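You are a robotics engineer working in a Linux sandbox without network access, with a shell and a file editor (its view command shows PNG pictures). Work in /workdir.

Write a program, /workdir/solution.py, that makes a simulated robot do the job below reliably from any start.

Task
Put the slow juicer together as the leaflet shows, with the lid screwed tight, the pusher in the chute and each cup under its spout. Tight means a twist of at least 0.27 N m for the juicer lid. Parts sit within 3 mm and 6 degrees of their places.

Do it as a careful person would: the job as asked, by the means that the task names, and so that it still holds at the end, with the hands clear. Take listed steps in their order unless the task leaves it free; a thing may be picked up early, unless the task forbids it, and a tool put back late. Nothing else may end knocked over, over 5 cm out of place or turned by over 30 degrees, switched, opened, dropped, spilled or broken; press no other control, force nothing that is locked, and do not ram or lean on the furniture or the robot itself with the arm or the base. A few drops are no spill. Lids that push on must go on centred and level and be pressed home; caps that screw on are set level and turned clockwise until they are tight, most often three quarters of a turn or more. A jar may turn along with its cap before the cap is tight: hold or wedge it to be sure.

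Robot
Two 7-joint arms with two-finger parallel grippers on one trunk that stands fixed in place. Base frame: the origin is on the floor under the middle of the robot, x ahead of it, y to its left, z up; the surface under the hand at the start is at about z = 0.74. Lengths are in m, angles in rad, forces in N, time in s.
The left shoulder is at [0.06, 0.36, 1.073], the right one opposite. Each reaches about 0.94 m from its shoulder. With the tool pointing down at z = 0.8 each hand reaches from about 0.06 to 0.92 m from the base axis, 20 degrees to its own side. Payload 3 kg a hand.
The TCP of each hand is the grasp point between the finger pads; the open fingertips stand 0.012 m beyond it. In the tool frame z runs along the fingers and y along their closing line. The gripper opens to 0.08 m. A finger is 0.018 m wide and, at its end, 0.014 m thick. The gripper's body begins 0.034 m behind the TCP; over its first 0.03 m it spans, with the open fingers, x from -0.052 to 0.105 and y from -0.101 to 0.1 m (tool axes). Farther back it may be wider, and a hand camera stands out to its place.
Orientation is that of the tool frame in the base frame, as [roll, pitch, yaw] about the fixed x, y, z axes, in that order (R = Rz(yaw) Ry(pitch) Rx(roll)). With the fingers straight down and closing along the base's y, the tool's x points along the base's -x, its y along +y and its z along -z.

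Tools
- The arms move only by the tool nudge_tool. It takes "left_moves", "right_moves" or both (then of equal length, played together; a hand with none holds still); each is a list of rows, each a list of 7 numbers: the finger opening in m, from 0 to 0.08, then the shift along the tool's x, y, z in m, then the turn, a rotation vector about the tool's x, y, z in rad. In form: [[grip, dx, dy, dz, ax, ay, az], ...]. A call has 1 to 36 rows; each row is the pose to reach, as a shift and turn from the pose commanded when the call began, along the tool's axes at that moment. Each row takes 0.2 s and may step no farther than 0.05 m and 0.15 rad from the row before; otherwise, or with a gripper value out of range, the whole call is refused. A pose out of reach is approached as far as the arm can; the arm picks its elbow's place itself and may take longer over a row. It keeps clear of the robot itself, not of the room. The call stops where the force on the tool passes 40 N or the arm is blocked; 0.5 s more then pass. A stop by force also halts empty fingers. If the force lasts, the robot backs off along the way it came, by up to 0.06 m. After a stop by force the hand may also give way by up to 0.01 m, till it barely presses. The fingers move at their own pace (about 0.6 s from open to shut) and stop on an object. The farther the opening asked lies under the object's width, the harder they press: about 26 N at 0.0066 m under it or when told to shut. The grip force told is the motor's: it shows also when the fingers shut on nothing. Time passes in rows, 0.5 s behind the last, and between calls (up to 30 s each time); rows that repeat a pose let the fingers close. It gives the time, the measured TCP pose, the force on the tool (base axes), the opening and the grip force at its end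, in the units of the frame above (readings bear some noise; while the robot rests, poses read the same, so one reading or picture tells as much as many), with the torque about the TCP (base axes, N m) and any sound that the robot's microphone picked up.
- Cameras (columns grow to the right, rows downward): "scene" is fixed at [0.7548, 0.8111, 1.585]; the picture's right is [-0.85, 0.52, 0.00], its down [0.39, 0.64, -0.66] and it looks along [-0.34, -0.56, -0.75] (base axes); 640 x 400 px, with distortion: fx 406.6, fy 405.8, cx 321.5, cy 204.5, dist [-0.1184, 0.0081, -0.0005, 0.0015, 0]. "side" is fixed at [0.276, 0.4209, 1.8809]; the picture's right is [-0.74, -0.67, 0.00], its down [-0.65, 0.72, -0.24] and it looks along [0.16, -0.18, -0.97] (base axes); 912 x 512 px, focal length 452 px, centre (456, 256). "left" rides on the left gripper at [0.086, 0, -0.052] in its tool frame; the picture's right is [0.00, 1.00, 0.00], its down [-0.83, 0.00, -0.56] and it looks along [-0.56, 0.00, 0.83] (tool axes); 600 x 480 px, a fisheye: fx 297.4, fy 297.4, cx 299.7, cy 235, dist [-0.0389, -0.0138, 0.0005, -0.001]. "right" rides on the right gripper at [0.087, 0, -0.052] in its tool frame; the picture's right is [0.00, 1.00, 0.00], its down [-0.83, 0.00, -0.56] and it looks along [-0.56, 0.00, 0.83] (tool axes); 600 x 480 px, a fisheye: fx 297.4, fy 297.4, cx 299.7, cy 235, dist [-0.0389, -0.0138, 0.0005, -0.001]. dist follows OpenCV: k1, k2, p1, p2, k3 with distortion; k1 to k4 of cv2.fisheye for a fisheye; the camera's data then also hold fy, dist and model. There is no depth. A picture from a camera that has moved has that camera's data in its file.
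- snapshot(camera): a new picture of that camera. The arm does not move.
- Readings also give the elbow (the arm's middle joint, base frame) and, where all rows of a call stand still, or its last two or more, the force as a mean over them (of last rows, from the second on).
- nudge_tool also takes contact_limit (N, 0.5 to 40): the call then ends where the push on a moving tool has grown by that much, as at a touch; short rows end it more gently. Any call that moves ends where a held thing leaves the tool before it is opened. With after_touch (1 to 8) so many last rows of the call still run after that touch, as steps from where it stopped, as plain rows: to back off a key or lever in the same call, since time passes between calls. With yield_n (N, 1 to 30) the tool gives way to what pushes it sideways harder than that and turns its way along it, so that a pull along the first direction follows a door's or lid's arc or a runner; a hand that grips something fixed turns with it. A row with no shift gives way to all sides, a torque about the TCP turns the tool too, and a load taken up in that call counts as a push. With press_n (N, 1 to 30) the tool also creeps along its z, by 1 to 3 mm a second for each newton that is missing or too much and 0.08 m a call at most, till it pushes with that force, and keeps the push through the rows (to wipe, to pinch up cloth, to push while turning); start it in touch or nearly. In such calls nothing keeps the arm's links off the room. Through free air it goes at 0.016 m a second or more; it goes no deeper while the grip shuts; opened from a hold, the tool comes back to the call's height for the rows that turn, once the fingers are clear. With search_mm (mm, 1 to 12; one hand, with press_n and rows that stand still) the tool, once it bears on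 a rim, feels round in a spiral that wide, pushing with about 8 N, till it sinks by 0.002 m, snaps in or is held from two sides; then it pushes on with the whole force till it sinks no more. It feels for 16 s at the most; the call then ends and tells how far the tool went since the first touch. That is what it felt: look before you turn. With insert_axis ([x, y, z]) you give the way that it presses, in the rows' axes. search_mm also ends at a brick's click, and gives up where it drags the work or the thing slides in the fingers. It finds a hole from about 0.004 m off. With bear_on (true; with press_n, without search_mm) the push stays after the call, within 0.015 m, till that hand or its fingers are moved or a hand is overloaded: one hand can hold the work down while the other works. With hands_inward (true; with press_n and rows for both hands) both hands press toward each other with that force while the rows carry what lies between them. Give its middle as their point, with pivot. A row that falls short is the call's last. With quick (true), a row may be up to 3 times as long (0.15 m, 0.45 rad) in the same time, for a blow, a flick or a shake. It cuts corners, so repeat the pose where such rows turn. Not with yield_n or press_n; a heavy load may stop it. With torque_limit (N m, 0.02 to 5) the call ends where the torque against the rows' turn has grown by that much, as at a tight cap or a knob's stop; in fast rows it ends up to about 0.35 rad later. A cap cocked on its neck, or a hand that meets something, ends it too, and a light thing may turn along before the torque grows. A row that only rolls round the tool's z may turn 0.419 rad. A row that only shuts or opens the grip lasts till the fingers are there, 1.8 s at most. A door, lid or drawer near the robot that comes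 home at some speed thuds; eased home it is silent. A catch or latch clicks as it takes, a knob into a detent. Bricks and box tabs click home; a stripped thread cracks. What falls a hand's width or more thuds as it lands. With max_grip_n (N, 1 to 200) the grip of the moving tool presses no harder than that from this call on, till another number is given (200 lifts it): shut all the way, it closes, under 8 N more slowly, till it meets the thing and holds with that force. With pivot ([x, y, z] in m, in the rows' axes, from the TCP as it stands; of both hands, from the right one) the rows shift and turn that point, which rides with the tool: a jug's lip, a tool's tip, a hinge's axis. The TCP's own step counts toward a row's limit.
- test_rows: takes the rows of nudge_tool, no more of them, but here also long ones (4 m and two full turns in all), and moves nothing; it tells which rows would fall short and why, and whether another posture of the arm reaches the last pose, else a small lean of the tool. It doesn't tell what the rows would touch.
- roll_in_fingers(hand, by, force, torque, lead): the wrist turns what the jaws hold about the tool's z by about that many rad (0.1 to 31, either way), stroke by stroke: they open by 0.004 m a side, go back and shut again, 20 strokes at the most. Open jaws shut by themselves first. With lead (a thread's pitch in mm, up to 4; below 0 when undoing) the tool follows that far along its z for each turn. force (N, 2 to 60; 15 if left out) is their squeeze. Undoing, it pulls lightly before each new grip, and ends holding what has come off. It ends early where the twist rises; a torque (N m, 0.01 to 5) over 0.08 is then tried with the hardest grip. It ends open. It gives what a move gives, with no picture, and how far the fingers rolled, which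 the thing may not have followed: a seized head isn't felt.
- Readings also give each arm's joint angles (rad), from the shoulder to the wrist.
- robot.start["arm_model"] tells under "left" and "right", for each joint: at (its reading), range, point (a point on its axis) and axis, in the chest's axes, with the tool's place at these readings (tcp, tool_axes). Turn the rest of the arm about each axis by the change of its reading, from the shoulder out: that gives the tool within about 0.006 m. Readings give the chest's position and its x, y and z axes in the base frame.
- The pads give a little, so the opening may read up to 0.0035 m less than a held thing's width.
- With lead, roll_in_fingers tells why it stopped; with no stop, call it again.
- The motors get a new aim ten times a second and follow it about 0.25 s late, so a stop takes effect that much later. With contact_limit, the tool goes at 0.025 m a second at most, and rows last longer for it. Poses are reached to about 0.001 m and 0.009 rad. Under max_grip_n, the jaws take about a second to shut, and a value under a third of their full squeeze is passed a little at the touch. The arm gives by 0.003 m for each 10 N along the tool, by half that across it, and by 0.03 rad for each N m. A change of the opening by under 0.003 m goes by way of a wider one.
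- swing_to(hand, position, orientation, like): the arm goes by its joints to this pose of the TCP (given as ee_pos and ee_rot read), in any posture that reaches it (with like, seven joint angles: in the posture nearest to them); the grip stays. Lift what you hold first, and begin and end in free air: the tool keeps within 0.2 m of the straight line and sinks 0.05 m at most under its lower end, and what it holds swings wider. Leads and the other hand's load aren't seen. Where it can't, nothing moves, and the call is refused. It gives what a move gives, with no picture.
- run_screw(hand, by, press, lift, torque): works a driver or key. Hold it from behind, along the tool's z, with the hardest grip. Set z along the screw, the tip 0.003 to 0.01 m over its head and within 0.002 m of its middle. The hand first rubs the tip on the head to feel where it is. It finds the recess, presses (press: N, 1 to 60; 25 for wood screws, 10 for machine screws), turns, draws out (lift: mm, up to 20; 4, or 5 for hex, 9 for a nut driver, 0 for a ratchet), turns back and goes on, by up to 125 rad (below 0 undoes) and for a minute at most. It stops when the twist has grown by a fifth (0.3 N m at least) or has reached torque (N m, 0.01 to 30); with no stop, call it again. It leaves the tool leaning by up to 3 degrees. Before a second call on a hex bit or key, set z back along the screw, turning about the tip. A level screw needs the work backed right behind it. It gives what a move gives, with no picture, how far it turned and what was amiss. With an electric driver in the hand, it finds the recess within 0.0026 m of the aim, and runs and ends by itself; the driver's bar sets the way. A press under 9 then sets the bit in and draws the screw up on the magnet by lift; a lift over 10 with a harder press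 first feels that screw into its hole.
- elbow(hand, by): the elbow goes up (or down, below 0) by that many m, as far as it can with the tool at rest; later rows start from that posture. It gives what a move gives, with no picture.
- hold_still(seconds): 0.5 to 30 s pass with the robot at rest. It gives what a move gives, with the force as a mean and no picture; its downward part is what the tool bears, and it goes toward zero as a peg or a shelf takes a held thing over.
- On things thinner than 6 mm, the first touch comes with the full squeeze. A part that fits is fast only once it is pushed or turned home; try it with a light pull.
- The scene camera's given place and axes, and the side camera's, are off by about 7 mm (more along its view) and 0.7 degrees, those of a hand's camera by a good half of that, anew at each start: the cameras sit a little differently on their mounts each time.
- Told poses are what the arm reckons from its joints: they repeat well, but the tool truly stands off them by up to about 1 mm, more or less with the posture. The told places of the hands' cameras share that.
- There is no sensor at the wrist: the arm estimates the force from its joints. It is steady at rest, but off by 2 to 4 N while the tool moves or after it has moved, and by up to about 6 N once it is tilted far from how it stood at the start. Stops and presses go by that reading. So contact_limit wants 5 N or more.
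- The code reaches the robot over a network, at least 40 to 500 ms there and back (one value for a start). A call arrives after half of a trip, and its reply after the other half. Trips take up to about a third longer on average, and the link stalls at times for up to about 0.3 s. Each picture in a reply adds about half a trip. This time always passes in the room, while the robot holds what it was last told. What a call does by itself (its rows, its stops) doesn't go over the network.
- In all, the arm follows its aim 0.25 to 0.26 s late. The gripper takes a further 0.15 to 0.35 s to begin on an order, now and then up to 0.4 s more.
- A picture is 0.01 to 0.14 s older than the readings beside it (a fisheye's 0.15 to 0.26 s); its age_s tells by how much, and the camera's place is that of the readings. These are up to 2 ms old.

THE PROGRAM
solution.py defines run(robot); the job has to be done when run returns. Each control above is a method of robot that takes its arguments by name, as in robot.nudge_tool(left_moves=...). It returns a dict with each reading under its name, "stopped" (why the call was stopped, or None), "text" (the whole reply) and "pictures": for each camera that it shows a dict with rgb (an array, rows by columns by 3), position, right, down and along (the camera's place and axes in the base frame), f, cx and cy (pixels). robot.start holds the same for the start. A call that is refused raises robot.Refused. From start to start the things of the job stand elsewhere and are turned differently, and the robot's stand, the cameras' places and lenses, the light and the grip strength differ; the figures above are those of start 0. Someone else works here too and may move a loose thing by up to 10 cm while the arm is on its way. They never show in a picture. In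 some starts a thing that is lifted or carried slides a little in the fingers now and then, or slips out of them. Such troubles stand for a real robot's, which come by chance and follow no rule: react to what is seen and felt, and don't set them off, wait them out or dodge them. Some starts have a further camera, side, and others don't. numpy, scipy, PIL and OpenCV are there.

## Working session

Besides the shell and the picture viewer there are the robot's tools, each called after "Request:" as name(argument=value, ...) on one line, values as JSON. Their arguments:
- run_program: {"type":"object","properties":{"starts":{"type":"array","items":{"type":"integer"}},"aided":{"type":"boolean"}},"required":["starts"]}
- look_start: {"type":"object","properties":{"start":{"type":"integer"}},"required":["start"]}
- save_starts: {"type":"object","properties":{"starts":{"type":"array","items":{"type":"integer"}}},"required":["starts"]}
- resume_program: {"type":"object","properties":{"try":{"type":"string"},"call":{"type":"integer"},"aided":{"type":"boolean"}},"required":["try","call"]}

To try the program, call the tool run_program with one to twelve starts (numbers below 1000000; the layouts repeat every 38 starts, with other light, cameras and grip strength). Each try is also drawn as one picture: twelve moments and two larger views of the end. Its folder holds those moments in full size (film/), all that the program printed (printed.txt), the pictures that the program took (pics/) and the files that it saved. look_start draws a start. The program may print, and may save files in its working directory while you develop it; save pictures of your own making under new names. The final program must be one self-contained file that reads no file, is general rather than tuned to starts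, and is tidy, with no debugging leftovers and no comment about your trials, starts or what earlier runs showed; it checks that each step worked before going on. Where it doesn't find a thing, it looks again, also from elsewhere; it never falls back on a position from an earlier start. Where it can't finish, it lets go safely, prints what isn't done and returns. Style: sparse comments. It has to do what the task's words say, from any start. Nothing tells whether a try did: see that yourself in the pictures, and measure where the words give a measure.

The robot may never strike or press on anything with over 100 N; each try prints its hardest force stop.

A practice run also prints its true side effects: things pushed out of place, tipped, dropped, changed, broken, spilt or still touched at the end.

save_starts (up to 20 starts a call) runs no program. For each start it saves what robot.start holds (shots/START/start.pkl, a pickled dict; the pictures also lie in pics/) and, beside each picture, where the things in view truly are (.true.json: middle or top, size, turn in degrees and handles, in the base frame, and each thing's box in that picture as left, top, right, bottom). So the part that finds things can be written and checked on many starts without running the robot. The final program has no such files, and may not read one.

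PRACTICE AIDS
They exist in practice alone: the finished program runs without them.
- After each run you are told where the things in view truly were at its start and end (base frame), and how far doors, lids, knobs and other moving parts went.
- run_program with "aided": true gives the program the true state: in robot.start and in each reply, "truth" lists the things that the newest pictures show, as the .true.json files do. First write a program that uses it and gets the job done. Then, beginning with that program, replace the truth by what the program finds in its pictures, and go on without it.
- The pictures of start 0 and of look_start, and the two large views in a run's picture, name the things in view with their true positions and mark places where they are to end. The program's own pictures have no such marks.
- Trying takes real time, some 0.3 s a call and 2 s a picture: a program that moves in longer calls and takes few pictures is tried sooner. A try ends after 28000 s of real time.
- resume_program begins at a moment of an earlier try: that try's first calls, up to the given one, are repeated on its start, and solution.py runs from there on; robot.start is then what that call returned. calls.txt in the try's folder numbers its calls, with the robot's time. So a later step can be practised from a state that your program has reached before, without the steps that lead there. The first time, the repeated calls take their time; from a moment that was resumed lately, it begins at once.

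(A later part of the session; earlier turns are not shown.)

```bash
cd /workdir && cat src/d_parts.py
```

```text
# ---------------------------------------------------------------- parts

class Part:
    """Lengths in mm. The paint (tone, spread) shows at the spot (r, z), the flank's after a fall.

    Rims (r, z) guide the search. The seat is (mate, y and z in the base's frame, z at which the part meets the others).
    A grip is (radius of the pinched wall or 0, TCP height, width, opening). A fallen part, tilted as when lying, also
    has holds and handles (x, z, roll of the closing line, width). Set down at one of its slants, a part falls upright.
    """

    def __init__(self, name, profiles, paint, spot, seat=('', 0, 0, 0), grip=(), rims=(), lugs=(), order=0, holds=(),
                 handles=(), slants=(), inner_rings=(), flank=None, lying=1.56, drop=0, sink=0, turns=False, **drawing):
        self.name, self.paint, self.flank, self.order, self.turns = name, paint, flank or paint, order, turns
        self.handles, self.slants, self.lying = handles, slants, lying
        self.round, self.shape = Shape(profiles, **drawing), Shape(profiles, lugs, **drawing)
        self.detail = Shape(profiles, rings=inner_rings, **drawing) if inner_rings else self.shape
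        self.lugs = Shape(boxes=lugs, clear=True) if lugs else None
        around = np.arange(8) * np.pi / 4
        self.spots = np.c_[spot[0] * np.cos(around), spot[0] * np.sin(around), np.full(8, spot[1])] * MM
        self.rims, self.grip, self.holds = (np.array(lengths) * MM for lengths in (rims, grip, holds))
        self.mate, self.rise, self.drop, self.sink = seat[0], (seat[3] - seat[2]) * MM, drop * MM, sink * MM
        self.seat = frame([0, seat[1] * MM, seat[2] * MM], turn([0, 0, -np.pi / 2]))
        self.is_cup = seat[1] != 0
        self.lead = np.array([0, 0.035 * np.sign(seat[1]), 0.018]) if self.is_cup else UP * (self.rise + 0.03)
        self.pose, self.fell, self.misses = None, False, 0

    def centre(self, pose=None):
        return apply(self.pose if pose is None else pose, self.shape.middle)

    def leniency(self):
        """Grows as one search after another misses the part."""
        return min(3, max(0, self.misses - 1))

    def grips(self, lean, yaws, lies):
        """Extra cost, tool pose in the part's frame, opening and width of each grip at this lean from its axis."""
        even_depth = UP * (0.012 * (max(np.cos(lean), 0) - 1) + 0.009 * abs(np.sin(lean)))
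        for R in (pointing(yaw, lean) for yaw in yaws):
            offers = [(0, even_depth, self.grip)] if abs(lean) < (1.1 if self.grip[0] else 2.0) else []
            offers += [(2, -0.005 * R[:, 2], hold) for hold in self.holds if lies and (abs(lean) > 2 or not hold[0])]
            for cost, shift, (wall, height, width, opening) in offers:
                for side in (-1, 1) if wall else (0,):
                    yield cost, frame(UP * height + shift + R[:, 1] * wall * side, R), opening, width
        for x, z, roll, width in self.handles if lies else ():
            for yaw in (0, np.pi):
                grip, opening = frame([x * MM, 0, z * MM], turn([roll, 0, 0]) @ pointing(yaw, lean)), (width + 20) * MM
                if self.round.distance(apply(grip, finger_points(opening))).min() > 0.003:
                    yield 2, grip, opening, width * MM


CLEAR = [(-0.3, -0.13, -0.2), (0.4, 0.12, 0.14)]
GREY = [(-0.5, -0.15, -0.25), (0.7, 0.12, 0.14)]
DARK = [(-1.5, -0.13, -0.22), (0.5, 0.14, 0.16)]
STEEL = [(0.0, -0.18, -0.29), (0.45, 0.1, 0.12)]
BLACK = [(-1.3, -0.14, -0.25), (0.4, 0.1, 0.12)]
SLATE = [(-0.9, -0.15, -0.26), (0.3, 0.1, 0.12)]
ORANGE = [(-0.35, 0.38, 0.47), (0.4, 0.14, 0.18)]
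AMBER = [(-0.63, 0.27, 0.32), (0.35, 0.13, 0.2)]
RED = [(-0.52, 0.48, -0.27), (0.6, 0.2, 0.13)]
SURE = 0.42
Level = namedtuple('Level', 'grid taken')
Offer = namedtuple('Offer', 'score pose views level')
BOARD_SHAPE = Shape(boxes=[(-150, 150, -130, 130, 0, 11)], pitch=8)
FLOOR_SHAPE = Shape(boxes=[(-600, -252, -900, 900, -10, 200)], pitch=200)
LEAFLET_SHAPE = Shape(boxes=[(0, 330, -215, 215, -120, 3)], pitch=50)


def make_base():
    body = [(0, 6), (60, 6), (54.9, 105.4), (54.9, 113.6), (50.9, 113.6), (50.9, 105.4), (6.4, 105.4), (6.4, 134.4),
            (4.3, 137), (0, 137)]
    base = Part('base', [body], RED, (30, 90))
    base.round = base.shape = Shape([body], [(-63.5, 63.5, -127.6, 127.6, 0, 6)], [(93, 28.8, 7), (-93, 28.8, 7)])
    return base


def make_parts():
    """The loose parts, in the leaflet's order."""
    cup = [(0, 0), (27, 0), (27.9, 78)]
    cup_holds = [(0, 40, 55, 76), (0, 13, 55, 76)]
    posts = [(42, 44.5, -4.7, 4.7, 8, 52), (-44.5, -42, -4.7, 4.7, 8, 52)]
    hoops = [[(41.7, z0), (45.8, z0), (45.8, z1), (41.7, z1)] for z0, z1 in ((0, 8), (52, 62))]
    return [
        Part('juice cup', [cup + [(0, 78)]], CLEAR, (10, 60), ('base', 93, 8, 10), (0, 70, 55, 80),
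             rims=[(27, 0), (27, 78)], holds=cup_holds, inner_rings=[(0, 24.7, 78), (0, 24, 4)], clear=True),
        Part('pulp cup', [cup + [(24.7, 78), (24, 4), (0, 4)]], DARK, (8, 70), ('base', -93, 8, 10), (0, 70, 55, 80),
             rims=[(26.5, 78)], holds=cup_holds, flank=STEEL),
        Part('bowl', [[(0, 0), (49.7, 0), (49.7, 52), (0, 52)]], CLEAR, (28, 15), ('base', 0, 105.4, 137),
             (48.5, 48, 3, 30), rims=[(49, 1), (49, 52)], order=1, slants=(0.45, 0.85), rings=[(0, 7.6, 3.4)], clear=True,
             lugs=[(49, 83.8, -14.1, 14.1, 1, 15.8), (-83.8, -49, -9.9, 9.9, 0, 14.7)],
             handles=[(69, 8, 0, 28), (-69, 8, 0, 20), (69, 8, np.pi / 2, 15), (-69, 8, np.pi / 2, 15)]),
        Part('seal', [[(8.5, 0), (15, 0), (16, 1), (16, 9), (15, 10), (8.5, 10), (7.5, 9), (7.5, 1)]], ORANGE, (11.5, 9),
             ('base', 0, 109.4, 137), (0, 14, 31, 50), slants=(0.45, 0.85), drop=5, pitch=1.5),
        Part('cage', hoops, GREY, (44, 61), ('bowl', 0, 109.4, 158), (43.8, 64, 4, 30), rims=[(44, 6), (44, 61)],
             lugs=posts + [p[2:4] + p[:2] + p[4:] for p in posts], order=4, holds=[(43.8, 3, 4, 30)], slants=(0.45,)),
        Part('sieve', [[(0, 0), (28.8, 0), (40.2, 61.7), (40.3, 76), (36.8, 76), (25, 3), (0, 3)]], BLACK, (38.5, 70),
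             ('seal', 0, 109.4, 172), (38.6, 77, 3.5, 30), rims=[(38.5, 76)], holds=[(0, 10, 62, 80)],
             flank=STEEL, lying=1.42),
        Part('auger', [[(0, 0), (21.1, 0), (27.8, 56.4), (23.9, 62.6), (8.8, 63.6), (8.8, 84), (0, 84)]], AMBER, (10, 35),
             ('base', 0, 119.4, 186), (0, 79, 17.5, 44), holds=[(0, 42, 53, 72), (0, 13, 46, 68)],
             lying=1.45, turns=True, pitch=2),
        Part('lid', [[(0, 0), (54.8, 0), (51.1, 43), (22.6, 61), (22.6, 106), (0, 106)]], CLEAR, (35, 35),
             ('bowl', 0, 151.4, 172), (0, 94, 45, 80), rims=[(54, 2), (51, 43), (22, 106)], rings=[(0, 19.2, 57.4)],
             holds=[(0, 82, 45, 72), (52.8, 5, 4, 30)], slants=(0.45,), lying=2.0, sink=4.4, turns=True, clear=True),
        Part('pusher', [[(0, 0), (17.3, 0), (18.2, 42.2), (23.8, 42.2), (23.8, 45.8), (11.1, 47.3), (11.3, 68), (0, 68)]],
             BLACK, (8, 30), ('lid', 0, 211.2, 254), (0, 63, 23, 50), holds=[(0, 26, 36, 54), (0, 10, 35, 54)],
             flank=SLATE, lying=1.43, pitch=2),
    ]


def likeness(tones, paint):
    return np.exp(-0.5 * (((tones - paint[0]) / paint[1]) ** 2).sum(-1))


def table_grid(centre, half, step=0.0025):
    x, y = (np.arange(c - h, c + h, step) for c, h in zip(centre, half))
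    return np.stack(np.meshgrid(x, y, [TABLE], indexing='ij'), -1)[:, :, 0]


def mean_over(views, grid, measure):
    """Averages a map over the views that see each place; near views count more."""
    total, count = 0.0, 0.2
    for view in views:
        tones, seen = view.sample(view.tone, grid)
        weight = seen * np.minimum(0.16 / ((grid - view.place) ** 2).sum(-1), 1.5) ** 1.5
        total, count = total + weight * measure(tones), count + weight
    return total / count


def rim_map(views, grid, radius):
    """How well a level circle of this radius, centred on each place of the grid, lies on edges."""
    def directions(tones):
        gx, gy = (cv2.Sobel(tones * np.float32([1, 2, 2]), -1, *d) / 8 for d in ((1, 0), (0, 1)))
        return ((gx + 1j * gy) ** 2).sum(-1) / ((gx ** 2 + gy ** 2).sum(-1) + 0.03 ** 2)

    field, step = mean_over(views, grid, directions), grid[0, 1, 1] - grid[0, 0, 1]
    span = np.arange(-int(radius / step) - 3, int(radius / step) + 4) * step
    place = span + 1j * span[:, None]
    kernel = np.exp(-0.5 * ((abs(place) - radius) / 0.0025) ** 2 + 2j * np.angle(place))
    kernel /= abs(kernel).sum()
    return sum(cv2.filter2D(f(field), -1, f(kernel), borderType=cv2.BORDER_CONSTANT) for f in (np.real, np.imag))


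def covered(places, things, height):
    """Which places of the table these things take up at that height."""
    taken = np.zeros(places.shape[:-1], bool)
    for shape, pose in ((thing.shape, thing.pose) for thing in things):
        taken |= shape.distance(apply(inverse(pose), places * [1, 1, 0] + UP * (TABLE + height))) < 0.012
        taken |= np.linalg.norm((places - apply(pose, shape.middle))[..., :2], axis=-1) < shape.radius
    return taken


def likely_places(part, views, grid, taken, fallen=False):
    free = ~covered(grid, taken, 0.03 if fallen else 0.01)
    if len(part.rims) and not fallen:
        heat = np.max([sum(rim_map(views, grid + UP * (z + lift), r) for r, z in part.rims) for lift in (0, BOARD)], 0)
    else:
        height = min(part.shape.radius, part.shape.height) if fallen else part.spots[0, 2]
        paint = part.flank if fallen else part.paint
        heat = mean_over(views, grid + UP * (height + 0.003), lambda tones: likeness(tones, paint)) * free
        size = part.shape.radius / 0.005
        heat = cv2.GaussianBlur(heat, (0, 0), size) - 0.7 * cv2.GaussianBlur(heat, (0, 0), 2.5 * size)
    heat, places = heat * free, []
    while len(places) < 5 + 2 * fallen + part.leniency() and heat.max() > max([0.02] + [0.3 * h for h, _ in places]):
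        place = grid[np.unravel_index(heat.argmax(), heat.shape)]
        places.append((heat.max(), place))
        heat[np.linalg.norm(grid - place, axis=-1) < 0.04 + 0.01 * fallen] = 0
    return [place for _, place in places]


def nearest_views(views, point, count=4):
    return sorted((v for v in views if v.sees(point)), key=lambda v: np.linalg.norm(v.place - point))[:count]


def merit(part, pose, views):
    """How well edges and colour confirm the pose."""
    points = apply(pose, part.spots)
    tones = np.vstack([v.pick(v.tone, v.project(points[v.shows(points, part.shape)])) for v in views] + [[9.0] * 3])
    paint = np.maximum(likeness(tones, part.paint), likeness(tones, part.flank) * (tilt_of(pose) > 0.5)).mean()
    shown = max([view.share_shown(part.round, pose) for view in views], default=0.0)
    trust = min(1.0, 0.4 + 2 * paint + 0.15 * part.leniency()) * min(1.0, shown / 0.45) * (1 + 0.05 * part.leniency())
    return support(part.round, pose, views) * trust


def attitudes(part, place, tilt, count):
    for a in np.arange(count) * 2 * np.pi / count:
        pose = frame(place, turn([tilt * np.cos(a), tilt * np.sin(a), 0])) @ frame(-part.shape.middle)
        yield raised(pose, place[2] + 0.002 - apply(pose, part.round.creases[:, :3])[:, 2].min())


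def slid(part, poses, views):
    """The best few of these poses, each shifted to where its edges run along those of the pictures."""
    shifts, found = np.array(list(product(*[np.arange(-12, 13) * 0.003] * 2, (0, BOARD - 0.004)))), []
    for pose in poses:
        scores = np.zeros(len(shifts))
        for view in views:
            points, tangents, weights = view.edges(part.shape, pose)
            some = slice(None, None, 1 + len(points) // 70)
            points, ahead = apply(pose, points[some]), apply(pose, points[some] + 1e-4 * tangents[some])
            heading = np.angle((view.project(ahead) - view.project(points)) @ [1, 1j])
            grain = view.pick(view.grain, view.project(points + shifts[:, None]))
            scores -= (grain * np.exp(-2j * heading)).real @ weights[some] / (weights[some].sum() + 3)
        found.append((scores.max(), shifted(pose, shifts[scores.argmax()])))
    return [pose for _, pose in sorted(found, key=lambda offer: -offer[0])[:5]]


def best_fit(part, starts, views):
    poses = [fit(part.round, pose, views, (7, 6, 5, 4, 3, 2)) for pose in starts]
    pose = fit(part.round, max(poses, key=lambda pose: merit(part, pose, views)), views, (3, 2, 1.5, 1, 1))
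    return merit(part, pose, views), pose


def shaken(part, score, pose, views):
    """Tries poses round a doubtful fit for a better one."""
    for step in np.random.default_rng(0).normal(size=(24, 6)) * np.repeat([0.004, 0.2], 3):
        start = nudged(pose @ frame(part.shape.middle), step) @ frame(-part.shape.middle)
        trial = fit(part.round, start, views, (6, 5, 4, 3, 2, 1))
        score, pose = max((score, pose), (merit(part, trial, views), trial), key=lambda offer: offer[0])
    return score, pose


def settled(part, pose, views):
    """Refines a pose; a part that leans less than a board's edge would make it lean is stood flat."""
    pose = fit(part.shape, pose, views, (3, 2, 1.5, 1, 1))
    foot = TABLE + BOARD * (pose[2, 3] > TABLE + BOARD / 2)
    if tilt_of(pose) > 0.3 * BOARD / part.shape.radius or abs(pose[2, 3] - foot) > 0.004:
        return pose
    pose = frame([*part.centre(pose)[:2], foot], turn([0, 0, yaw_of(pose)]))
    return fit(part.shape, pose, views, (2, 1.5, 1, 1), (0.01, 0.01, 0.0003, 1e-4, 1e-4, 0.1))


def with_yaw(part, pose, views):
    turned = [pose @ spin(a) for a in np.arange(0, 2 * np.pi / part.order, 0.04)] if part.order else [pose]
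    return max(turned, key=lambda pose: support(part.lugs, pose, views)) if part.order else pose


def which_way_up(part, pose, views):
    """The pose, or the same end over end where the finer edges confirm that better."""
    flipped = pose @ frame(2 * part.shape.middle, turn([np.pi, 0, 0]))
    poses = [settled(part, with_yaw(part, either, views), views) for either in (pose, flipped)]
    bias = 1.0 if part.name == 'seal' else 0.01
    return max(poses, key=lambda pose: support(part.detail, pose, views) + bias * pose[2, 2])


def guesses(part, views, grid, taken):
    """Sets of poses to start from: standing, leaning on a board's edge, fallen."""
    for place in likely_places(part, views, grid, taken):
        yield [*attitudes(part, place, 0.0, 1)]
        yield [*attitudes(part, place, np.arcsin(min(0.55, 0.009 / part.shape.radius)), 6)]
    for place in likely_places(part, views, grid, taken, fallen=True):
        for tilt, count in ((0.0, 1), (part.lying, 24), (np.pi, 1)) + ((0.7, 16),) * part.fell:
            yield slid(part, attitudes(part, place, tilt, count), nearest_views(views, place + UP * 0.03))


def plausible(part, pose, level):
    foot = apply(pose, part.shape.creases[:, :3])[:, 2].min() - level.grid[0, 0, 2]
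    return -0.012 < foot < 0.035 and not covered(part.centre(pose), level.taken, 0.03)


def offers(part, views, levels):
    """Fits of the part, the likely ones first; after a fall the best of them are then shaken."""
    made = []
    for level in levels:
        for starts in guesses(part, views, *level):
            near = nearest_views(views, part.centre(starts[0]))
            made.append(Offer(*best_fit(part, starts, near), near, level))
            yield made[-1]
    for offer in sorted(made, key=lambda offer: -offer.score)[:10] if part.fell else ():
        yield Offer(*shaken(part, offer.score, offer.pose, offer.views), offer.views, offer.level)


def search(part, views, levels):
    """The part's pose on one of these levels (a grid and the things that stand on it), or None."""
    best = Offer(SURE, None, [], None)
    for offer in offers(part, views, levels):
        if offer.score > best.score and plausible(part, offer.pose, offer.level):
            best = offer
        if best.score > 0.6:
            break
    return None if best.pose is None else settled(part, with_yaw(part, best.pose, best.views), best.views)


def find_sheet(views, centre, inside, outside, shade):
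    """Places a large flat thing near the centre: the shade is high at the inside points and low at the outside ones."""
    points, shades = np.vstack([inside, outside]), [np.float32(shade(view.tone)) for view in views]
    best = frame(centre)
    for reach, steps, twist in ((0.12, 13, 0.4), (0.02, 9, 0.06)):
        shifts = np.linspace(-reach, reach, steps)
        poses = [nudged(best, np.array([x, y, 0, 0, 0, a])) for x in shifts for y in shifts for a in shifts * twist / reach]
        spots = np.array([apply(pose, points) for pose in poses])
        values, seen = np.array([view.sample(image, spots) for view, image in zip(views, shades)]).swapaxes(0, 1)
        means = (values * seen).sum(0) / (seen.sum(0) + 0.1)
        scores = means[:, :len(inside)].mean(1) - means[:, len(inside):].mean(1)
        best = poses[scores.argmax()]
    return best if scores.max() > 0.25 else None


def border(x, y):
    t = np.linspace(-1, 1, 9)[:, None]
    return np.vstack([t * [x, 0, 0] + [0, s * y, 0] for s in (-1, 1)] + [t * [0, y, 0] + [s * x, 0, 0] for s in (-1, 1)])


def find_board(views, centre):
    inside, outside = (np.vstack([border(0.15 + d, 0.13 + d) for d in ds]) for ds in ((-0.006, -0.02), (0.006, 0.02)))
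    pose = find_sheet(views, centre, inside + UP * BOARD, outside, lambda tone: np.clip(-2 * tone[..., 0], 0, 1))
    return None if pose is None else fit(BOARD_SHAPE, pose, views, freedom=(0.01, 0.01, 1e-4, 1e-4, 1e-4, 0.05))


def find_leaflet(views, centre):
    slope = frame(R=turn([0, -0.94, 0]))
    inside, outside = (apply(slope, np.vstack([border(0.1 + d, 0.21 + d)[:27] for d in ds]) + [0.1, 0, 0])
                       for ds in ((-0.006, -0.02), (0.008, 0.02)))
    outside[:, 2] = np.maximum(outside[:, 2], 0)
    pose = find_sheet(views, centre, inside, outside, lambda tone: np.clip(-3 * (tone[..., 1] + tone[..., 2]), 0, 1))
    return None if pose is None else pose @ slope
```

```bash
cd /workdir && cat src/e_arm.py src/f_plan.py
```

```text
# ---------------------------------------------------------------- arms

class Trouble(Exception):
    """A step did not go as planned."""


def box_skin(box, pitch=16):
    lines = [np.linspace(a, b, int((b - a) / pitch) + 2) for a, b in np.reshape(box, (3, 2))]
    points = np.stack(np.meshgrid(*lines), -1).reshape(-1, 3)
    return points[((points == box[::2]) | (points == box[1::2])).any(1)] * MM


CAMERA = np.array([0.0864, 0, -0.052])
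SIGHT = np.array([-0.562, 0, 0.827])
SHARES = np.linspace(0, 1, 21)
SHOULDER = np.array([1.0, 1.0, 1.0, 0, 0, 0, 0])
JOINT_MARGINS = [0.2, 0.2, 0.2, 0.155, 0.2, 0.2, 0.18]
HAND = np.vstack([box_skin(box) for box in ((-19, 19, -104, 104, -50, -34), (-30, 30, -104, 104, -100, -50),
                                            (-52, -30, -16, 16, -80, -46), (30, 110, -15, 15, -80, -50))])


def finger_points(opening):
    return np.vstack([box_corners(box) for box in finger_boxes(opening)])


def gap_between(A, B):
    return np.linalg.norm(A[:3, 3] - B[:3, 3]), np.linalg.norm(turn_of(A[:3, :3].T @ B[:3, :3]))


def paced(poses, step=0.04):
    """Rows along a chain of poses, with a soft start and end."""
    lengths = [max(np.linalg.norm((B - A)[:3, 3] / step), gap_between(A, B)[1] / 0.125) for A, B in zip(poses, poses[1:])]
    marks = np.r_[0, np.cumsum(lengths)]
    if marks[-1] < 0.005:
        return []
    k = np.arange(1, int(np.ceil(marks[-1] + 1.6)) + 1)
    gone = np.cumsum(np.minimum(1, np.minimum(k, k[::-1]) / 2.5))
    places = np.interp(gone / gone[-1] * marks[-1], marks, np.arange(len(poses)))
    return [between(poses[i], poses[i + 1], t - i) for t, i in zip(places, np.minimum(places.astype(int), len(poses) - 2))]


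class Arm:
    def __init__(self, robot, side):
        self.robot, self.side, self.sign = robot, side, 1 if side == 'left' else -1
        start, model = robot.start, robot.start['arm_model'][side]
        self.chest = frame(start['chest position'], np.array(start['chest axes']).T)
        self.zero, self.limits, self.points, self.axes = (np.array(model[k]) for k in ('at', 'range', 'point', 'axis'))
        self.tip = frame(model['tcp'], np.array(model['tool_axes']).T)
        self.shoulder = apply(self.chest, self.points[0])
        self.mount, self.grip, self.parked, self.solved = np.eye(4), 0.08, False, {}
        self.load = self.held = None
        self.offset, self.squint, self.barred, self.bumps = np.zeros(3), 0.0, [], 0
        self.read(start)
        # The pose readings stand off the camera's told places by a small, steady offset.
        told = told_pose(start['pictures'][side])
        self.camera = frame(CAMERA, self.pose[:3, :3].T @ told[:3, :3])
        self.offset = told[:3, 3] - apply(self.pose, CAMERA)
        self.read(start)

    def read(self, reply):
        value = lambda name: np.array(reply[f'{self.side}_{name}'])
        self.pose = frame(value('ee_pos') + self.offset, Rotation.from_euler('xyz', value('ee_rot')).as_matrix())
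        self.width, self.torque, self.joints = float(value('gripper_width')), value('ft_torque'), value('joint angles')
        return reply

    def chain(self, joints):
        T, points, axes = self.chest, [], []
        for point, axis, angle in zip(self.points, self.axes, joints - self.zero):
            points.append(apply(T, point))
            axes.append(T[:3, :3] @ axis)
            R = turn(unit(axis) * angle)
            T = T @ frame(point - R @ point, R)
        return T @ self.tip, np.array(points), np.array(axes)

    def solve(self, pose, joints, wanted, pull):
        """Joint angles for the pose, each drawn toward the wanted one by its pull, and whether they meet the pose."""
        for _ in range(16):
            T, points, axes = self.chain(joints)
            error = np.r_[pose[:3, 3] - T[:3, 3], turn_of(pose[:3, :3] @ T[:3, :3].T)]
            J = np.vstack([np.cross(axes, T[:3, 3] - points).T, axes.T])
            step = np.linalg.solve(J.T @ J + np.diag(pull + 3e-6), J.T @ error + pull * (wanted - joints))
            if np.abs(error).max() < 5e-4 and np.abs(step).max() < 0.03:
                return joints, True
            joints = joints + step / max(1, np.abs(step).max() / 0.5)
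        return joints, False

    def posture(self, pose):
        """Joint angles for the pose with the elbow up, whatever their limits; None where it is out of reach."""
        key = np.round(pose[:3], 4).tobytes()
        if key not in self.solved:
            wrist = along(pose, -0.2)[:3, 3] - self.shoulder
            heading = np.arctan2(wrist[1], wrist[0])
            roll = yaw_of(pose @ frame(R=DOWN)) - heading
            guess = np.array([-self.sign * heading, 0.3, 0, 2.0, 0, 0.8, self.sign * roll])
            joints, met = self.solve(pose, guess, 0.0, np.array([0, 0, 1, 0, 0.6, 0, 0]) * 1e-5)
            joints[6] = self.limits[6].mean() + wrap(joints[6] - self.limits[6].mean())
            self.solved[key] = joints if met else None
        return self.solved[key]

    def reaches(self, pose):
        gaps = (gap_between(pose, bar) for bar in self.barred)
        if pose[2, 2] > 0.15 or any(distance < 0.12 and angle < 0.35 for distance, angle in gaps):
            return False
        joints = self.posture(pose)
        if joints is None or joints[3] <= 0.75 or abs(joints[4]) >= 1.7:
            return False
        return (np.minimum(joints - self.limits[:, 0], self.limits[:, 1] - joints) > JOINT_MARGINS).all()

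    def clockwise_room(self, joints):
        return joints[6] - self.limits[6, 0] if self.sign > 0 else self.limits[6, 1] - joints[6]

    def bulk(self, pose):
        """Centres and radii of balls round the hand's body, the wrist and the forearm."""
        points = self.chain(self.posture(pose))[1]
        links = [along(pose, -0.14)[:3, 3], along(pose, -0.23)[:3, 3], *np.linspace(points[4], points[3], 5)]
        return np.vstack([apply(pose, HAND), links]), np.r_[np.full(len(HAND), 0.004), np.full(len(links), 0.068)]

    def tips(self):
        """Points of the fingers and of what they hold, in the tool frame."""
        if self.load is None:
            return finger_points(self.grip)
        points = self.load.shape.creases[::4, :3]
        points = np.vstack([points, points[::2] * [0.45, 0.45, 1], points[::2] * [1, 1, 0.5]])
        return np.vstack([finger_points(self.width), apply(self.held, points)])

    def over(self, pose, height):
        """The pose lifted till nothing hangs below the height, shifted where the elbow would stretch or fold too far."""
        lowest = apply(pose, np.vstack([HAND, self.tips()]))[:, 2].min()
        lifted = raised(pose, max(0.0, TABLE + height - lowest))
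        inward = unit((self.shoulder - lifted[:3, 3]) * [1, 1, 0])
        for distance in sorted(np.arange(-0.08, 0.15, 0.01), key=abs):
            joints = self.posture(frame(lifted[:3, 3] + inward * distance, pose[:3, :3]))
            if joints is not None and 0.72 < joints[3] < 2.93:
                return frame(lifted[:3, 3] + inward * distance, pose[:3, :3])
        return None

    def sweep(self, A, B):
        """Poses at even height from A to B along which the joints turn steadily."""
        first, last = self.posture(A), self.posture(B)
        poses = [self.chain(first + t * (last - first))[0] for t in SHARES]
        heights = np.linspace(A[2, 3], B[2, 3], len(poses))
        return [A] + [raised(pose, height - pose[2, 3]) for height, pose in zip(heights, poses)][1:-1] + [B]

    def unwinding(self, pose, joints):
        """Postures from the present one to these joint angles, with the hand kept near the pose."""
        stages = np.linspace(self.joints, joints, 2 + int(np.abs(joints - self.joints)[:3].max() / 0.7))
        return np.array([self.joints, *(self.solve(pose, stage, stage, SHOULDER)[0] for stage in stages[1:-1]), joints])

    def straighten(self, pose, clear):
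        """The elbow wanders sideways from move to move; this brings it back up where the hand stays clear meanwhile."""
        joints = self.posture(pose)
        if joints is None or np.abs(self.joints - joints).max() < 0.28:
            return
        stages = self.unwinding(pose, joints)
        passed = [self.chain(stage)[0] for stage in [*stages[1:-1], *(stages[1:] + stages[:-1]) / 2]]
        if all(np.dot(gap_between(there, pose), [1, 0.1]) < 0.02 or clear(there) for there in passed):
            with suppress(self.robot.Refused):
                for stage in stages[1:-1]:
                    self.swing(self.chain(stage)[0], stage)
                return self.swing(pose, joints)
        with suppress(self.robot.Refused):
            self.read(self.robot.elbow(hand=self.side, by=0.1))

    def swing(self, pose, joints):
        place, angles = (pose[:3, 3] - self.offset).tolist(), Rotation.from_matrix(pose[:3, :3]).as_euler('xyz').tolist()
        self.read(self.robot.swing_to(hand=self.side, position=place, orientation=angles, like=joints.tolist()))

    def send(self, poses, **feel):
        """One call with as many of the poses as fit in it; gives their number and why the call stopped."""
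        rows = []
        for pose in poses[:36]:
            step = inverse(self.pose) @ pose
            rows.append([self.grip, *step[:3, 3].tolist(), *turn_of(step[:3, :3]).tolist()])
            if np.linalg.norm(rows[-1][4:]) > 2.9:
                break
        try:
            return len(rows), self.read(self.robot.nudge_tool(**{self.side + '_moves': rows}, **feel))['stopped']
        except self.robot.Refused as refusal:
            raise Trouble(f'a move was refused: {refusal}')

    def play(self, poses, **feel):
        """Runs through the poses, one a row. A call that feels returns why it stopped; for others a stop is trouble."""
        self.parked, trail = False, [self.pose] + poses
        while poses:
            count, stopped = self.send(poses, **feel)
            if self.load is not None and self.width < 0.0012:
                raise Trouble(f'the {self.load.name} slipped out of the fingers')
            if stopped and feel:
                return stopped
            distance, angle = gap_between(self.pose, poses[count - 1])
            if stopped or not feel and (distance > 0.008 or angle > 0.07):
                self.barred += [self.pose, poses[-1]]
                self.bumps += bool(stopped)
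                last = np.argmin([np.dot(gap_between(self.pose, pose), [3, 1]) for pose in trail])
                self.send(paced([self.pose] + trail[:max(last, 1)][::-1][:4]) + [trail[max(last - 4, 0)]])
                raise Trouble(f'the {self.side} arm was held up: {stopped or "out of reach"}')
            poses = poses[count:]
        return None

    def move(self, goal, step=0.04, **feel):
        return self.play(paced([self.pose, goal], step), **feel)

    def run_along(self, way, clear):
        """A load goes gently. An empty hand is drawn in leg by leg, since the elbow swings outward meanwhile."""
        joints, step = self.posture(way[-1]), 0.04 if self.load is None else np.array([0.025, 0.025, 0.04])
        drawn_in = joints is not None and joints[1] < 0.1 and abs(joints[0] - self.joints[0]) > 0.4
        in_legs = self.load is None and (drawn_in or abs(self.joints[2]) > 0.8)
        for leg in (way[:2], way[1:11], way[10:]) if in_legs else (way,):
            self.play(paced([self.pose, leg[0]]) + paced(leg, step))
            self.straighten(leg[-1], clear)

    def fingers(self, opening):
        self.grip = float(min(opening, 0.08))
        self.play([self.pose] * 2)

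    def look(self, screens):
        picture = self.robot.snapshot(camera=self.side)['pictures'][self.side]
        self.pose = told_pose(picture) @ inverse(self.camera)
        return View(picture, self.pose, self.width, self.mount, screens)


# ---------------------------------------------------------------- planning

Thing = namedtuple('Thing', 'shape pose')
Pick = namedtuple('Pick', 'cost arm grip opening width')
Plan = namedtuple('Plan', 'cost pick goal seats')
AREA = (0.33, 0.66)
WALL = 0.675
HEADROOM = 1.38
BERTH = 0.022
QUARTERS = np.arange(20) * np.pi / 10


def cheapest_route(cells, places, rates, first, last):
    """Steps between neighbouring cells, each at its length times their rates."""
    lengths = np.linalg.norm(places[:, None, :2] - places[:, :2], axis=2) + 0.002
    costs = (np.abs(cells[:, None] - cells).max(2) == 1) * lengths * (rates[:, None] + rates)
    onward, route = dijkstra(costs, indices=last, return_predecessors=True)[1], [first]
    while route[-1] != last:
        route.append(onward[route[-1]])
    return np.array(route)


def rounded(cells):
    for _ in range(2):
        cells = np.vstack([cells[0], (cells[:-2] + 2 * cells[1:-1] + cells[2:]) / 4, cells[-1]])
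    return cells


def stepped(way, start, goal):
    """The way with its heights evened out: it rises steeply, in good time, and does not dip between things."""
    heights = np.array([pose[2, 3] for pose in way])
    heights[[0, -1]] = np.maximum(heights[[0, -1]], [start[2, 3], goal[2, 3]])
    heights = maximum_filter1d(grey_closing(heights, 5, mode='nearest'), 3)
    return [raised(pose, height - pose[2, 3]) for pose, height in zip(way, heights)]


class Bench:
    """What stands where, and which grips and ways that leaves."""

    def __init__(self, arms):
        self.arms, self.base, self.parts = arms, make_base(), make_parts()
        self.boards, self.leaflets, self.seated, self.keep_free, self.tried = [], [], [], [], []

    def known(self, but=None):
        return [part for part in [self.base] + self.parts if part.pose is not None and part is not but]

    def roofed(self, part):
        """Whether a spout hangs over the part's seat, so that only a leaning hand gets there."""
        return part.is_cup and not all(other.is_cup for other in self.seated)

    def table_level(self, centre, half, but=None):
        floor = Thing(FLOOR_SHAPE, frame(self.base.pose[:3, 3]))
        return Level(table_grid(centre, half), self.known(but) + self.leaflets + [floor])

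    def other(self, arm):
        return self.arms[arm.sign > 0]

    def rest_pose(self, arm):
        y = 0.38 * arm.sign if self.base.pose is None else self.base.pose[1, 3] + 0.48 * arm.sign
        return frame([0.33, y, 1.28], DOWN)

    def gaps(self, points, radii, things):
        return [(thing.shape.distance(apply(inverse(thing.pose), points)) - radii).min() for thing in things
                if np.linalg.norm(points - thing.pose[:3, 3], axis=1).min() < 0.35]

    def room_gaps(self, points, radii):
        gaps = [(points[:, 2] - radii).min() - TABLE]
        if self.base.pose is not None:
            x, y, _ = (points - self.base.pose[:3, 3]).T
            gaps += [WALL - (np.abs(y) + radii).max(), (np.maximum(0.2 - x, HEADROOM - points[:, 2]) - radii).min()]
        return gaps + self.gaps(points, radii, self.boards + self.leaflets)

    def robot_gaps(self, resting, points, radii):
        """Gaps to the trunk and to the resting arm's upper link and hand."""
        rest = self.rest_pose(resting)
        joints = resting.chain(resting.posture(rest))[1]
        balls = [(along(rest, -0.12)[:3, 3], 0.15)] + [(centre, 0.115) for centre in np.linspace(joints[1], joints[3], 3)]
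        gaps = [np.linalg.norm(points - centre, axis=1) - size for centre, size in balls]
        return [(np.array(gaps + [np.hypot(*points[:, :2].T) - 0.1]) - radii).min()]

    def risk(self, arm, pose, tips, part=None, nested=False):
        """Grows as the hand nears other things; infinite where it touches one or the arm does not reach."""
        if not arm.reaches(pose):
            return np.inf
        (body, radii), tips = arm.bulk(pose), apply(pose, tips)
        others = self.known(part)
        gaps = self.room_gaps(body, radii) + self.gaps(body, radii, others) + self.room_gaps(tips, 0.0)
        gaps += self.robot_gaps(self.other(arm), body, radii)
        gaps += self.gaps(tips, 0.002, [other for other in others if not (nested and other in self.seated)])
        return np.inf if min(gaps) < 0 else np.exp(-np.array(gaps) / 0.01).sum()

    def is_clear(self, arm, pose):
        points = apply(pose, np.vstack([HAND, arm.tips()]))
        return min(self.room_gaps(points, 0.0) + self.gaps(points, 0.0, self.known(arm.load))) > 0.015

    def off_walls(self, pose, points):
        y = apply(pose, points)[:, 1] - (0.0 if self.base.pose is None else self.base.pose[1, 3])
        return shifted(pose, [0, max(0, 0.015 - WALL - y.min()) - max(0, y.max() - WALL + 0.015), 0])

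    def high_way(self, arm, goal):
        """A way across the table that passes over everything."""
        ways, points, things = [], np.vstack([HAND, arm.tips()]), self.known(arm.load) + self.leaflets
        for height in np.arange(0.14, 0.34, 0.02):
            start, end = arm.over(arm.pose, height), arm.over(goal, height)
            if start is not None and end is not None:
                way = [self.off_walls(pose, points) for pose in arm.sweep(start, end)]
                gaps = [gap for pose in way for gap in self.gaps(apply(pose, points), 0.0, things)]
                ways.append((min(gaps + [0.1]), way))
                if ways[-1][0] > BERTH:
                    break
        if not ways:
            raise Trouble('no way was found for the hand')
        return max(ways, key=lambda way: way[0])[1]

    def lowest_clear(self, arm, pose, points, berth):
        """The pose at the least height from which upward these points of the hand and its load are clear."""
        points = apply(pose, points)
        lifts = TABLE + BOARD + 0.018 - points[:, 2].min() + np.arange(0, 0.32, 0.012)
        blocked = np.zeros(len(lifts), bool)
        for thing in self.known(arm.load) + self.leaflets:
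            reach = 0.33 if thing in self.leaflets else thing.shape.radius + 0.04 + berth
            near = points[np.linalg.norm((points - thing.pose[:3, 3])[:, :2], axis=1) < reach]
            if len(near):
                lifted = apply(inverse(thing.pose), near + UP * lifts[:, None, None])
                blocked |= (thing.shape.distance(lifted) < berth).any(1)
        return raised(pose, lifts[0] + 0.012 * max(np.flatnonzero(blocked) + 1, default=0))

    def low_way(self, arm, goal):
        """A way that keeps the load near the table and off its edge, round things rather than over them; else None."""
        if arm.posture(arm.pose) is None or arm.posture(goal) is None or len(self.known()) <= len(self.parts):
            return None
        direct, points = arm.sweep(arm.pose, goal), np.vstack([HAND, arm.tips()])
        aside = 0.025 * unit(np.cross(UP, goal[:3, 3] - arm.pose[:3, 3]))

        def clear_pose(cell, berth):
            k = min(int(cell[0]), len(direct) - 2)
            return self.lowest_clear(arm, shifted(between(*direct[k:k + 2], cell[0] - k), aside * cell[1]), points, berth)

        cells = np.array(list(product(range(len(direct)), range(-8, 9))))
        places = np.array([apply(clear_pose(cell, BERTH + 0.008) @ arm.held, arm.load.shape.middle) for cell in cells])
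        x, _, z = (places - self.base.pose[:3, 3]).T
        rates = (z - z.min() + 0.05) * (1 + 10 * np.maximum(x, 0) + 25 * np.maximum(-0.13 - x, 0))
        for _ in range(8):
            route = cheapest_route(cells, places, rates, 8, len(cells) - 9)
            way = stepped([clear_pose(cell, BERTH) for cell in rounded(cells[route])], arm.pose, goal)
            bad = [self.risk(arm, pose, np.zeros((1, 3)), arm.load) == np.inf for pose in way]
            if not any(bad[1:-1]):
                return way
            rates[route[bad]] *= 20
        return None

    def viewpoint(self, arm, point, distance, yaw, pitch, unlike):
        """A tool pose for a picture of the point: as near the wanted one as there is room for, unlike these views."""
        def sameness(R):
            return sum(max(0, 0.55 - np.linalg.norm(R @ SIGHT - view.pose[:3, 2])) for view in unlike)

        tips = finger_points(0.08)
        offers = [(abs(turned) + 2 * abs(tipped) + 8 * back, pointing(yaw + turned, pitch + tipped), distance + back)
                  for turned in (0, 0.4, -0.4, 0.8, -0.8, 1.4, -1.4) for tipped in (0, 0.25, -0.25, 0.5, -0.5, -0.75)
                  for back in (0, 0.04, 0.08, 0.14)]
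        for _, R, away in sorted(offers, key=lambda offer: offer[0] + 5 * sameness(offer[1])):
            pose = frame(point - R @ (SIGHT * away + CAMERA), R)
            if apply(pose, tips)[:, 2].min() > TABLE + 0.135 and self.risk(arm, pose, tips) < 0.15:
                return pose
        return None

    def visit_cost(self, arm, pose, opening, part, nested=False):
        """The cost of bringing the hand down to the pose and taking it away again."""
        cost, tips = 0.0, finger_points(opening)
        for stop in (pose, along(pose, -0.05), raised(pose, 0.04)):
            cost += self.risk(arm, stop, tips, part, nested)
            if cost == np.inf:
                return cost
        joints = arm.posture(pose)
        return cost + 0.03 * (joints[6] - arm.limits[6].mean()) ** 2 + 2 * max(0, 1.1 - joints[3]) + 0.3 * abs(joints[4])

    def grips(self, part, pose):
        """Cost, tool pose in the part's frame, opening and width of the grips that come from above, cheapest first."""
        lies, offers = tilt_of(pose) > 1.1, []
        for lean in np.arange(-26, 27) * 0.12 if lies else np.arange(-6, 7) * 0.18:
            for extra, grip, opening, width in part.grips(lean, QUARTERS + skyward(pose) * (tilt_of(pose) > 0.3), lies):
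                _, slant, down = pose[2, :3] @ grip[:3, :3]
                if down < -0.4 and abs(slant) < 0.75:
                    cost = abs(abs(lean) - 0.85) + 3 * abs(slant) if lies else 6 * abs(lean)
                    offers.append((extra + cost, grip, opening, width))
        return sorted(offers, key=lambda offer: offer[0])

    def picks(self, part, pose):
        found, bound = [], np.inf
        for cost, grip, opening, width in self.grips(part, pose):
            if cost > bound:
                break
            for arm in self.arms:
                beyond, tool = arm.sign * (self.base.pose[1, 3] - pose[1, 3]), pose @ grip
                if beyond < 0.4 and part.shape.distance(apply(grip, HAND)).min() > 0.006:
                    total = cost + 2 * max(beyond, -0.1) + 15 * max(beyond - 0.2, 0)
                    total += self.visit_cost(arm, tool, opening, part, nested=pose[2, 3] > TABLE + 0.08)
                    for distance, angle in (gap_between(tool, old) for by, old in self.tried if by is arm):
                        total += 3 * (distance < 0.03 and angle < 0.6)
                    found.append(Pick(total, arm, grip, opening, width))
                    bound = min(bound, total + (8 if self.roofed(part) else 2))
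        return sorted((pick for pick in found if pick.cost < np.inf), key=lambda pick: pick.cost)

    def seat_of(self, part):
        return self.base.pose @ part.seat

    def near_seat(self, part, within=0.05):
        return np.linalg.norm(part.centre()[:2] - self.seat_of(part)[:2, 3]) < within

    def seat_cost(self, part, pick, tool):
        if part.turns and tilt_of(tool) < np.pi - 0.13:
            return np.inf
        cost = self.visit_cost(pick.arm, raised(tool, part.drop), pick.width + 0.007, part, nested=True)
        cost += self.risk(pick.arm, shifted(tool, part.lead), np.zeros((1, 3)), part)
        eye = apply(inverse(self.base.pose) @ tool, CAMERA)
        cost += 3 * self.base.shape.hides(part.centre(part.seat)[None], eye)[0]
        if part.name == 'lid' and cost < np.inf:
            cost += 0.5 * max(0, 5.3 - pick.arm.clockwise_room(pick.arm.posture(tool)))
        return cost

    def cheapest(self, part, picks, goals, seats):
        best, costs = Plan(np.inf, None, None, seats), {}
        for pick in picks:
            for goal in goals if pick.cost < best.cost else ():
                tool = goal @ pick.grip
                key = pick.arm.side, (np.round(tool, 3) + 0.0).tobytes()
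                if key not in costs:
                    costs[key] = (self.seat_cost(part, pick, tool) if seats else
                                  self.visit_cost(pick.arm, tool, pick.opening, part))
                if pick.cost + costs[key] < best.cost:
                    best = Plan(pick.cost + costs[key], pick, goal, seats)
        return best if best.pick else None

    def free_spots(self, part, room):
        """Level places to put a part down for a fresh grip, the roomiest and nearest first."""
        home = self.base.pose[:3, 3] - [0.1, 0, 0]
        spots = table_grid(home[:2] + [0.06, 0], (0.13, 0.42), 0.02).reshape(-1, 3)
        for board in self.boards:
            outside = (np.abs(apply(inverse(board.pose), spots))[:, :2] - [0.15, 0.13]).max(1)
            spots = (spots + UP * BOARD * (outside < 0)[:, None])[np.abs(outside) > room + 0.012]
        gaps = np.min([other.shape.distance(apply(inverse(other.pose), spots + UP * z))
                       for other in self.known(part) + self.leaflets for z in (0.003, 0.05)], 0) - room
        for place in self.keep_free:
            gaps = np.minimum(gaps, np.linalg.norm(spots - place, axis=1) - 0.25)
        detours = np.linalg.norm(spots - home, axis=1) + 0.5 * np.linalg.norm(spots - part.centre(), axis=1)
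        chosen = []
        for k in np.argsort(detours - 5 * np.minimum(gaps, 0.09)):
            if gaps[k] > 0.025 and all(np.linalg.norm(spots[k] - other) > 0.07 for other in chosen):
                chosen.append(spots[k])
        return chosen[:8]

    def stopovers(self, part, pose):
        """Sets of poses on the table: upright, slanting, and for a fallen part also lying."""
        def slanted(spot, tilt, headings, upper_sides):
            goals = []
            for heading, side in product(headings, upper_sides):
                attitude = spin(heading) @ frame(R=turn([0, tilt, 0])) @ spin(np.pi - side)
                there = frame(spot) @ attitude @ frame(-part.shape.middle)
                there = raised(there, spot[2] - apply(there, points)[:, 2].min())
                if min(self.gaps(apply(there, points), 0.0, self.known(part) + self.leaflets), default=1) > 0.012:
                    goals.append(there)
            return goals

        points, spots = part.shape.creases[:, :3], self.free_spots(part, part.shape.radius)
        lying, inverted = tilt_of(pose), tilt_of(pose) > 2.4
        for tilt, spot in product((0,) + part.slants, spots):
            yield slanted(spot, tilt, QUARTERS, (0, np.pi) if inverted and part.handles else [skyward(pose)])
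        for spot in self.free_spots(part, max(part.shape.radius, part.shape.height / 2)) if lying > 1.1 else ():
            for heading in np.pi + np.array([0, 0.8, -0.8, 1.6, -1.6]):
                yield slanted(spot, 1.45 if inverted else lying, [heading], QUARTERS if inverted else [skyward(pose)])

    def plan(self, part, pose, held=None, stops=2, seats=True):
        """The next move for a part: onto its seat, or else to a place from which the seat can be reached.

        For a part that is held, any free place will do at a pinch.
        """
        picks, makeshift = [held] if held else self.picks(part, pose), None
        if not picks:
            return None
        if seats and tilt_of(pose) < 1.1:
            yaws = np.arange(part.order) * 2 * np.pi / part.order if part.order else QUARTERS
            plan = self.cheapest(part, picks, [self.seat_of(part) @ spin(yaw) for yaw in yaws], True)
            if plan:
                return plan
        for goals in filter(None, self.stopovers(part, pose)) if stops else ():
            lies = tilt_of(goals[0]) > 1.1
            plan = self.cheapest(part, picks[:30], goals, False) if stops > lies else None
            if plan and (0.1 < tilt_of(plan.goal) < 1.1 or self.plan(part, plan.goal, stops=int(lies))):
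                return plan
            makeshift = makeshift or plan
        return makeshift if held else None
```

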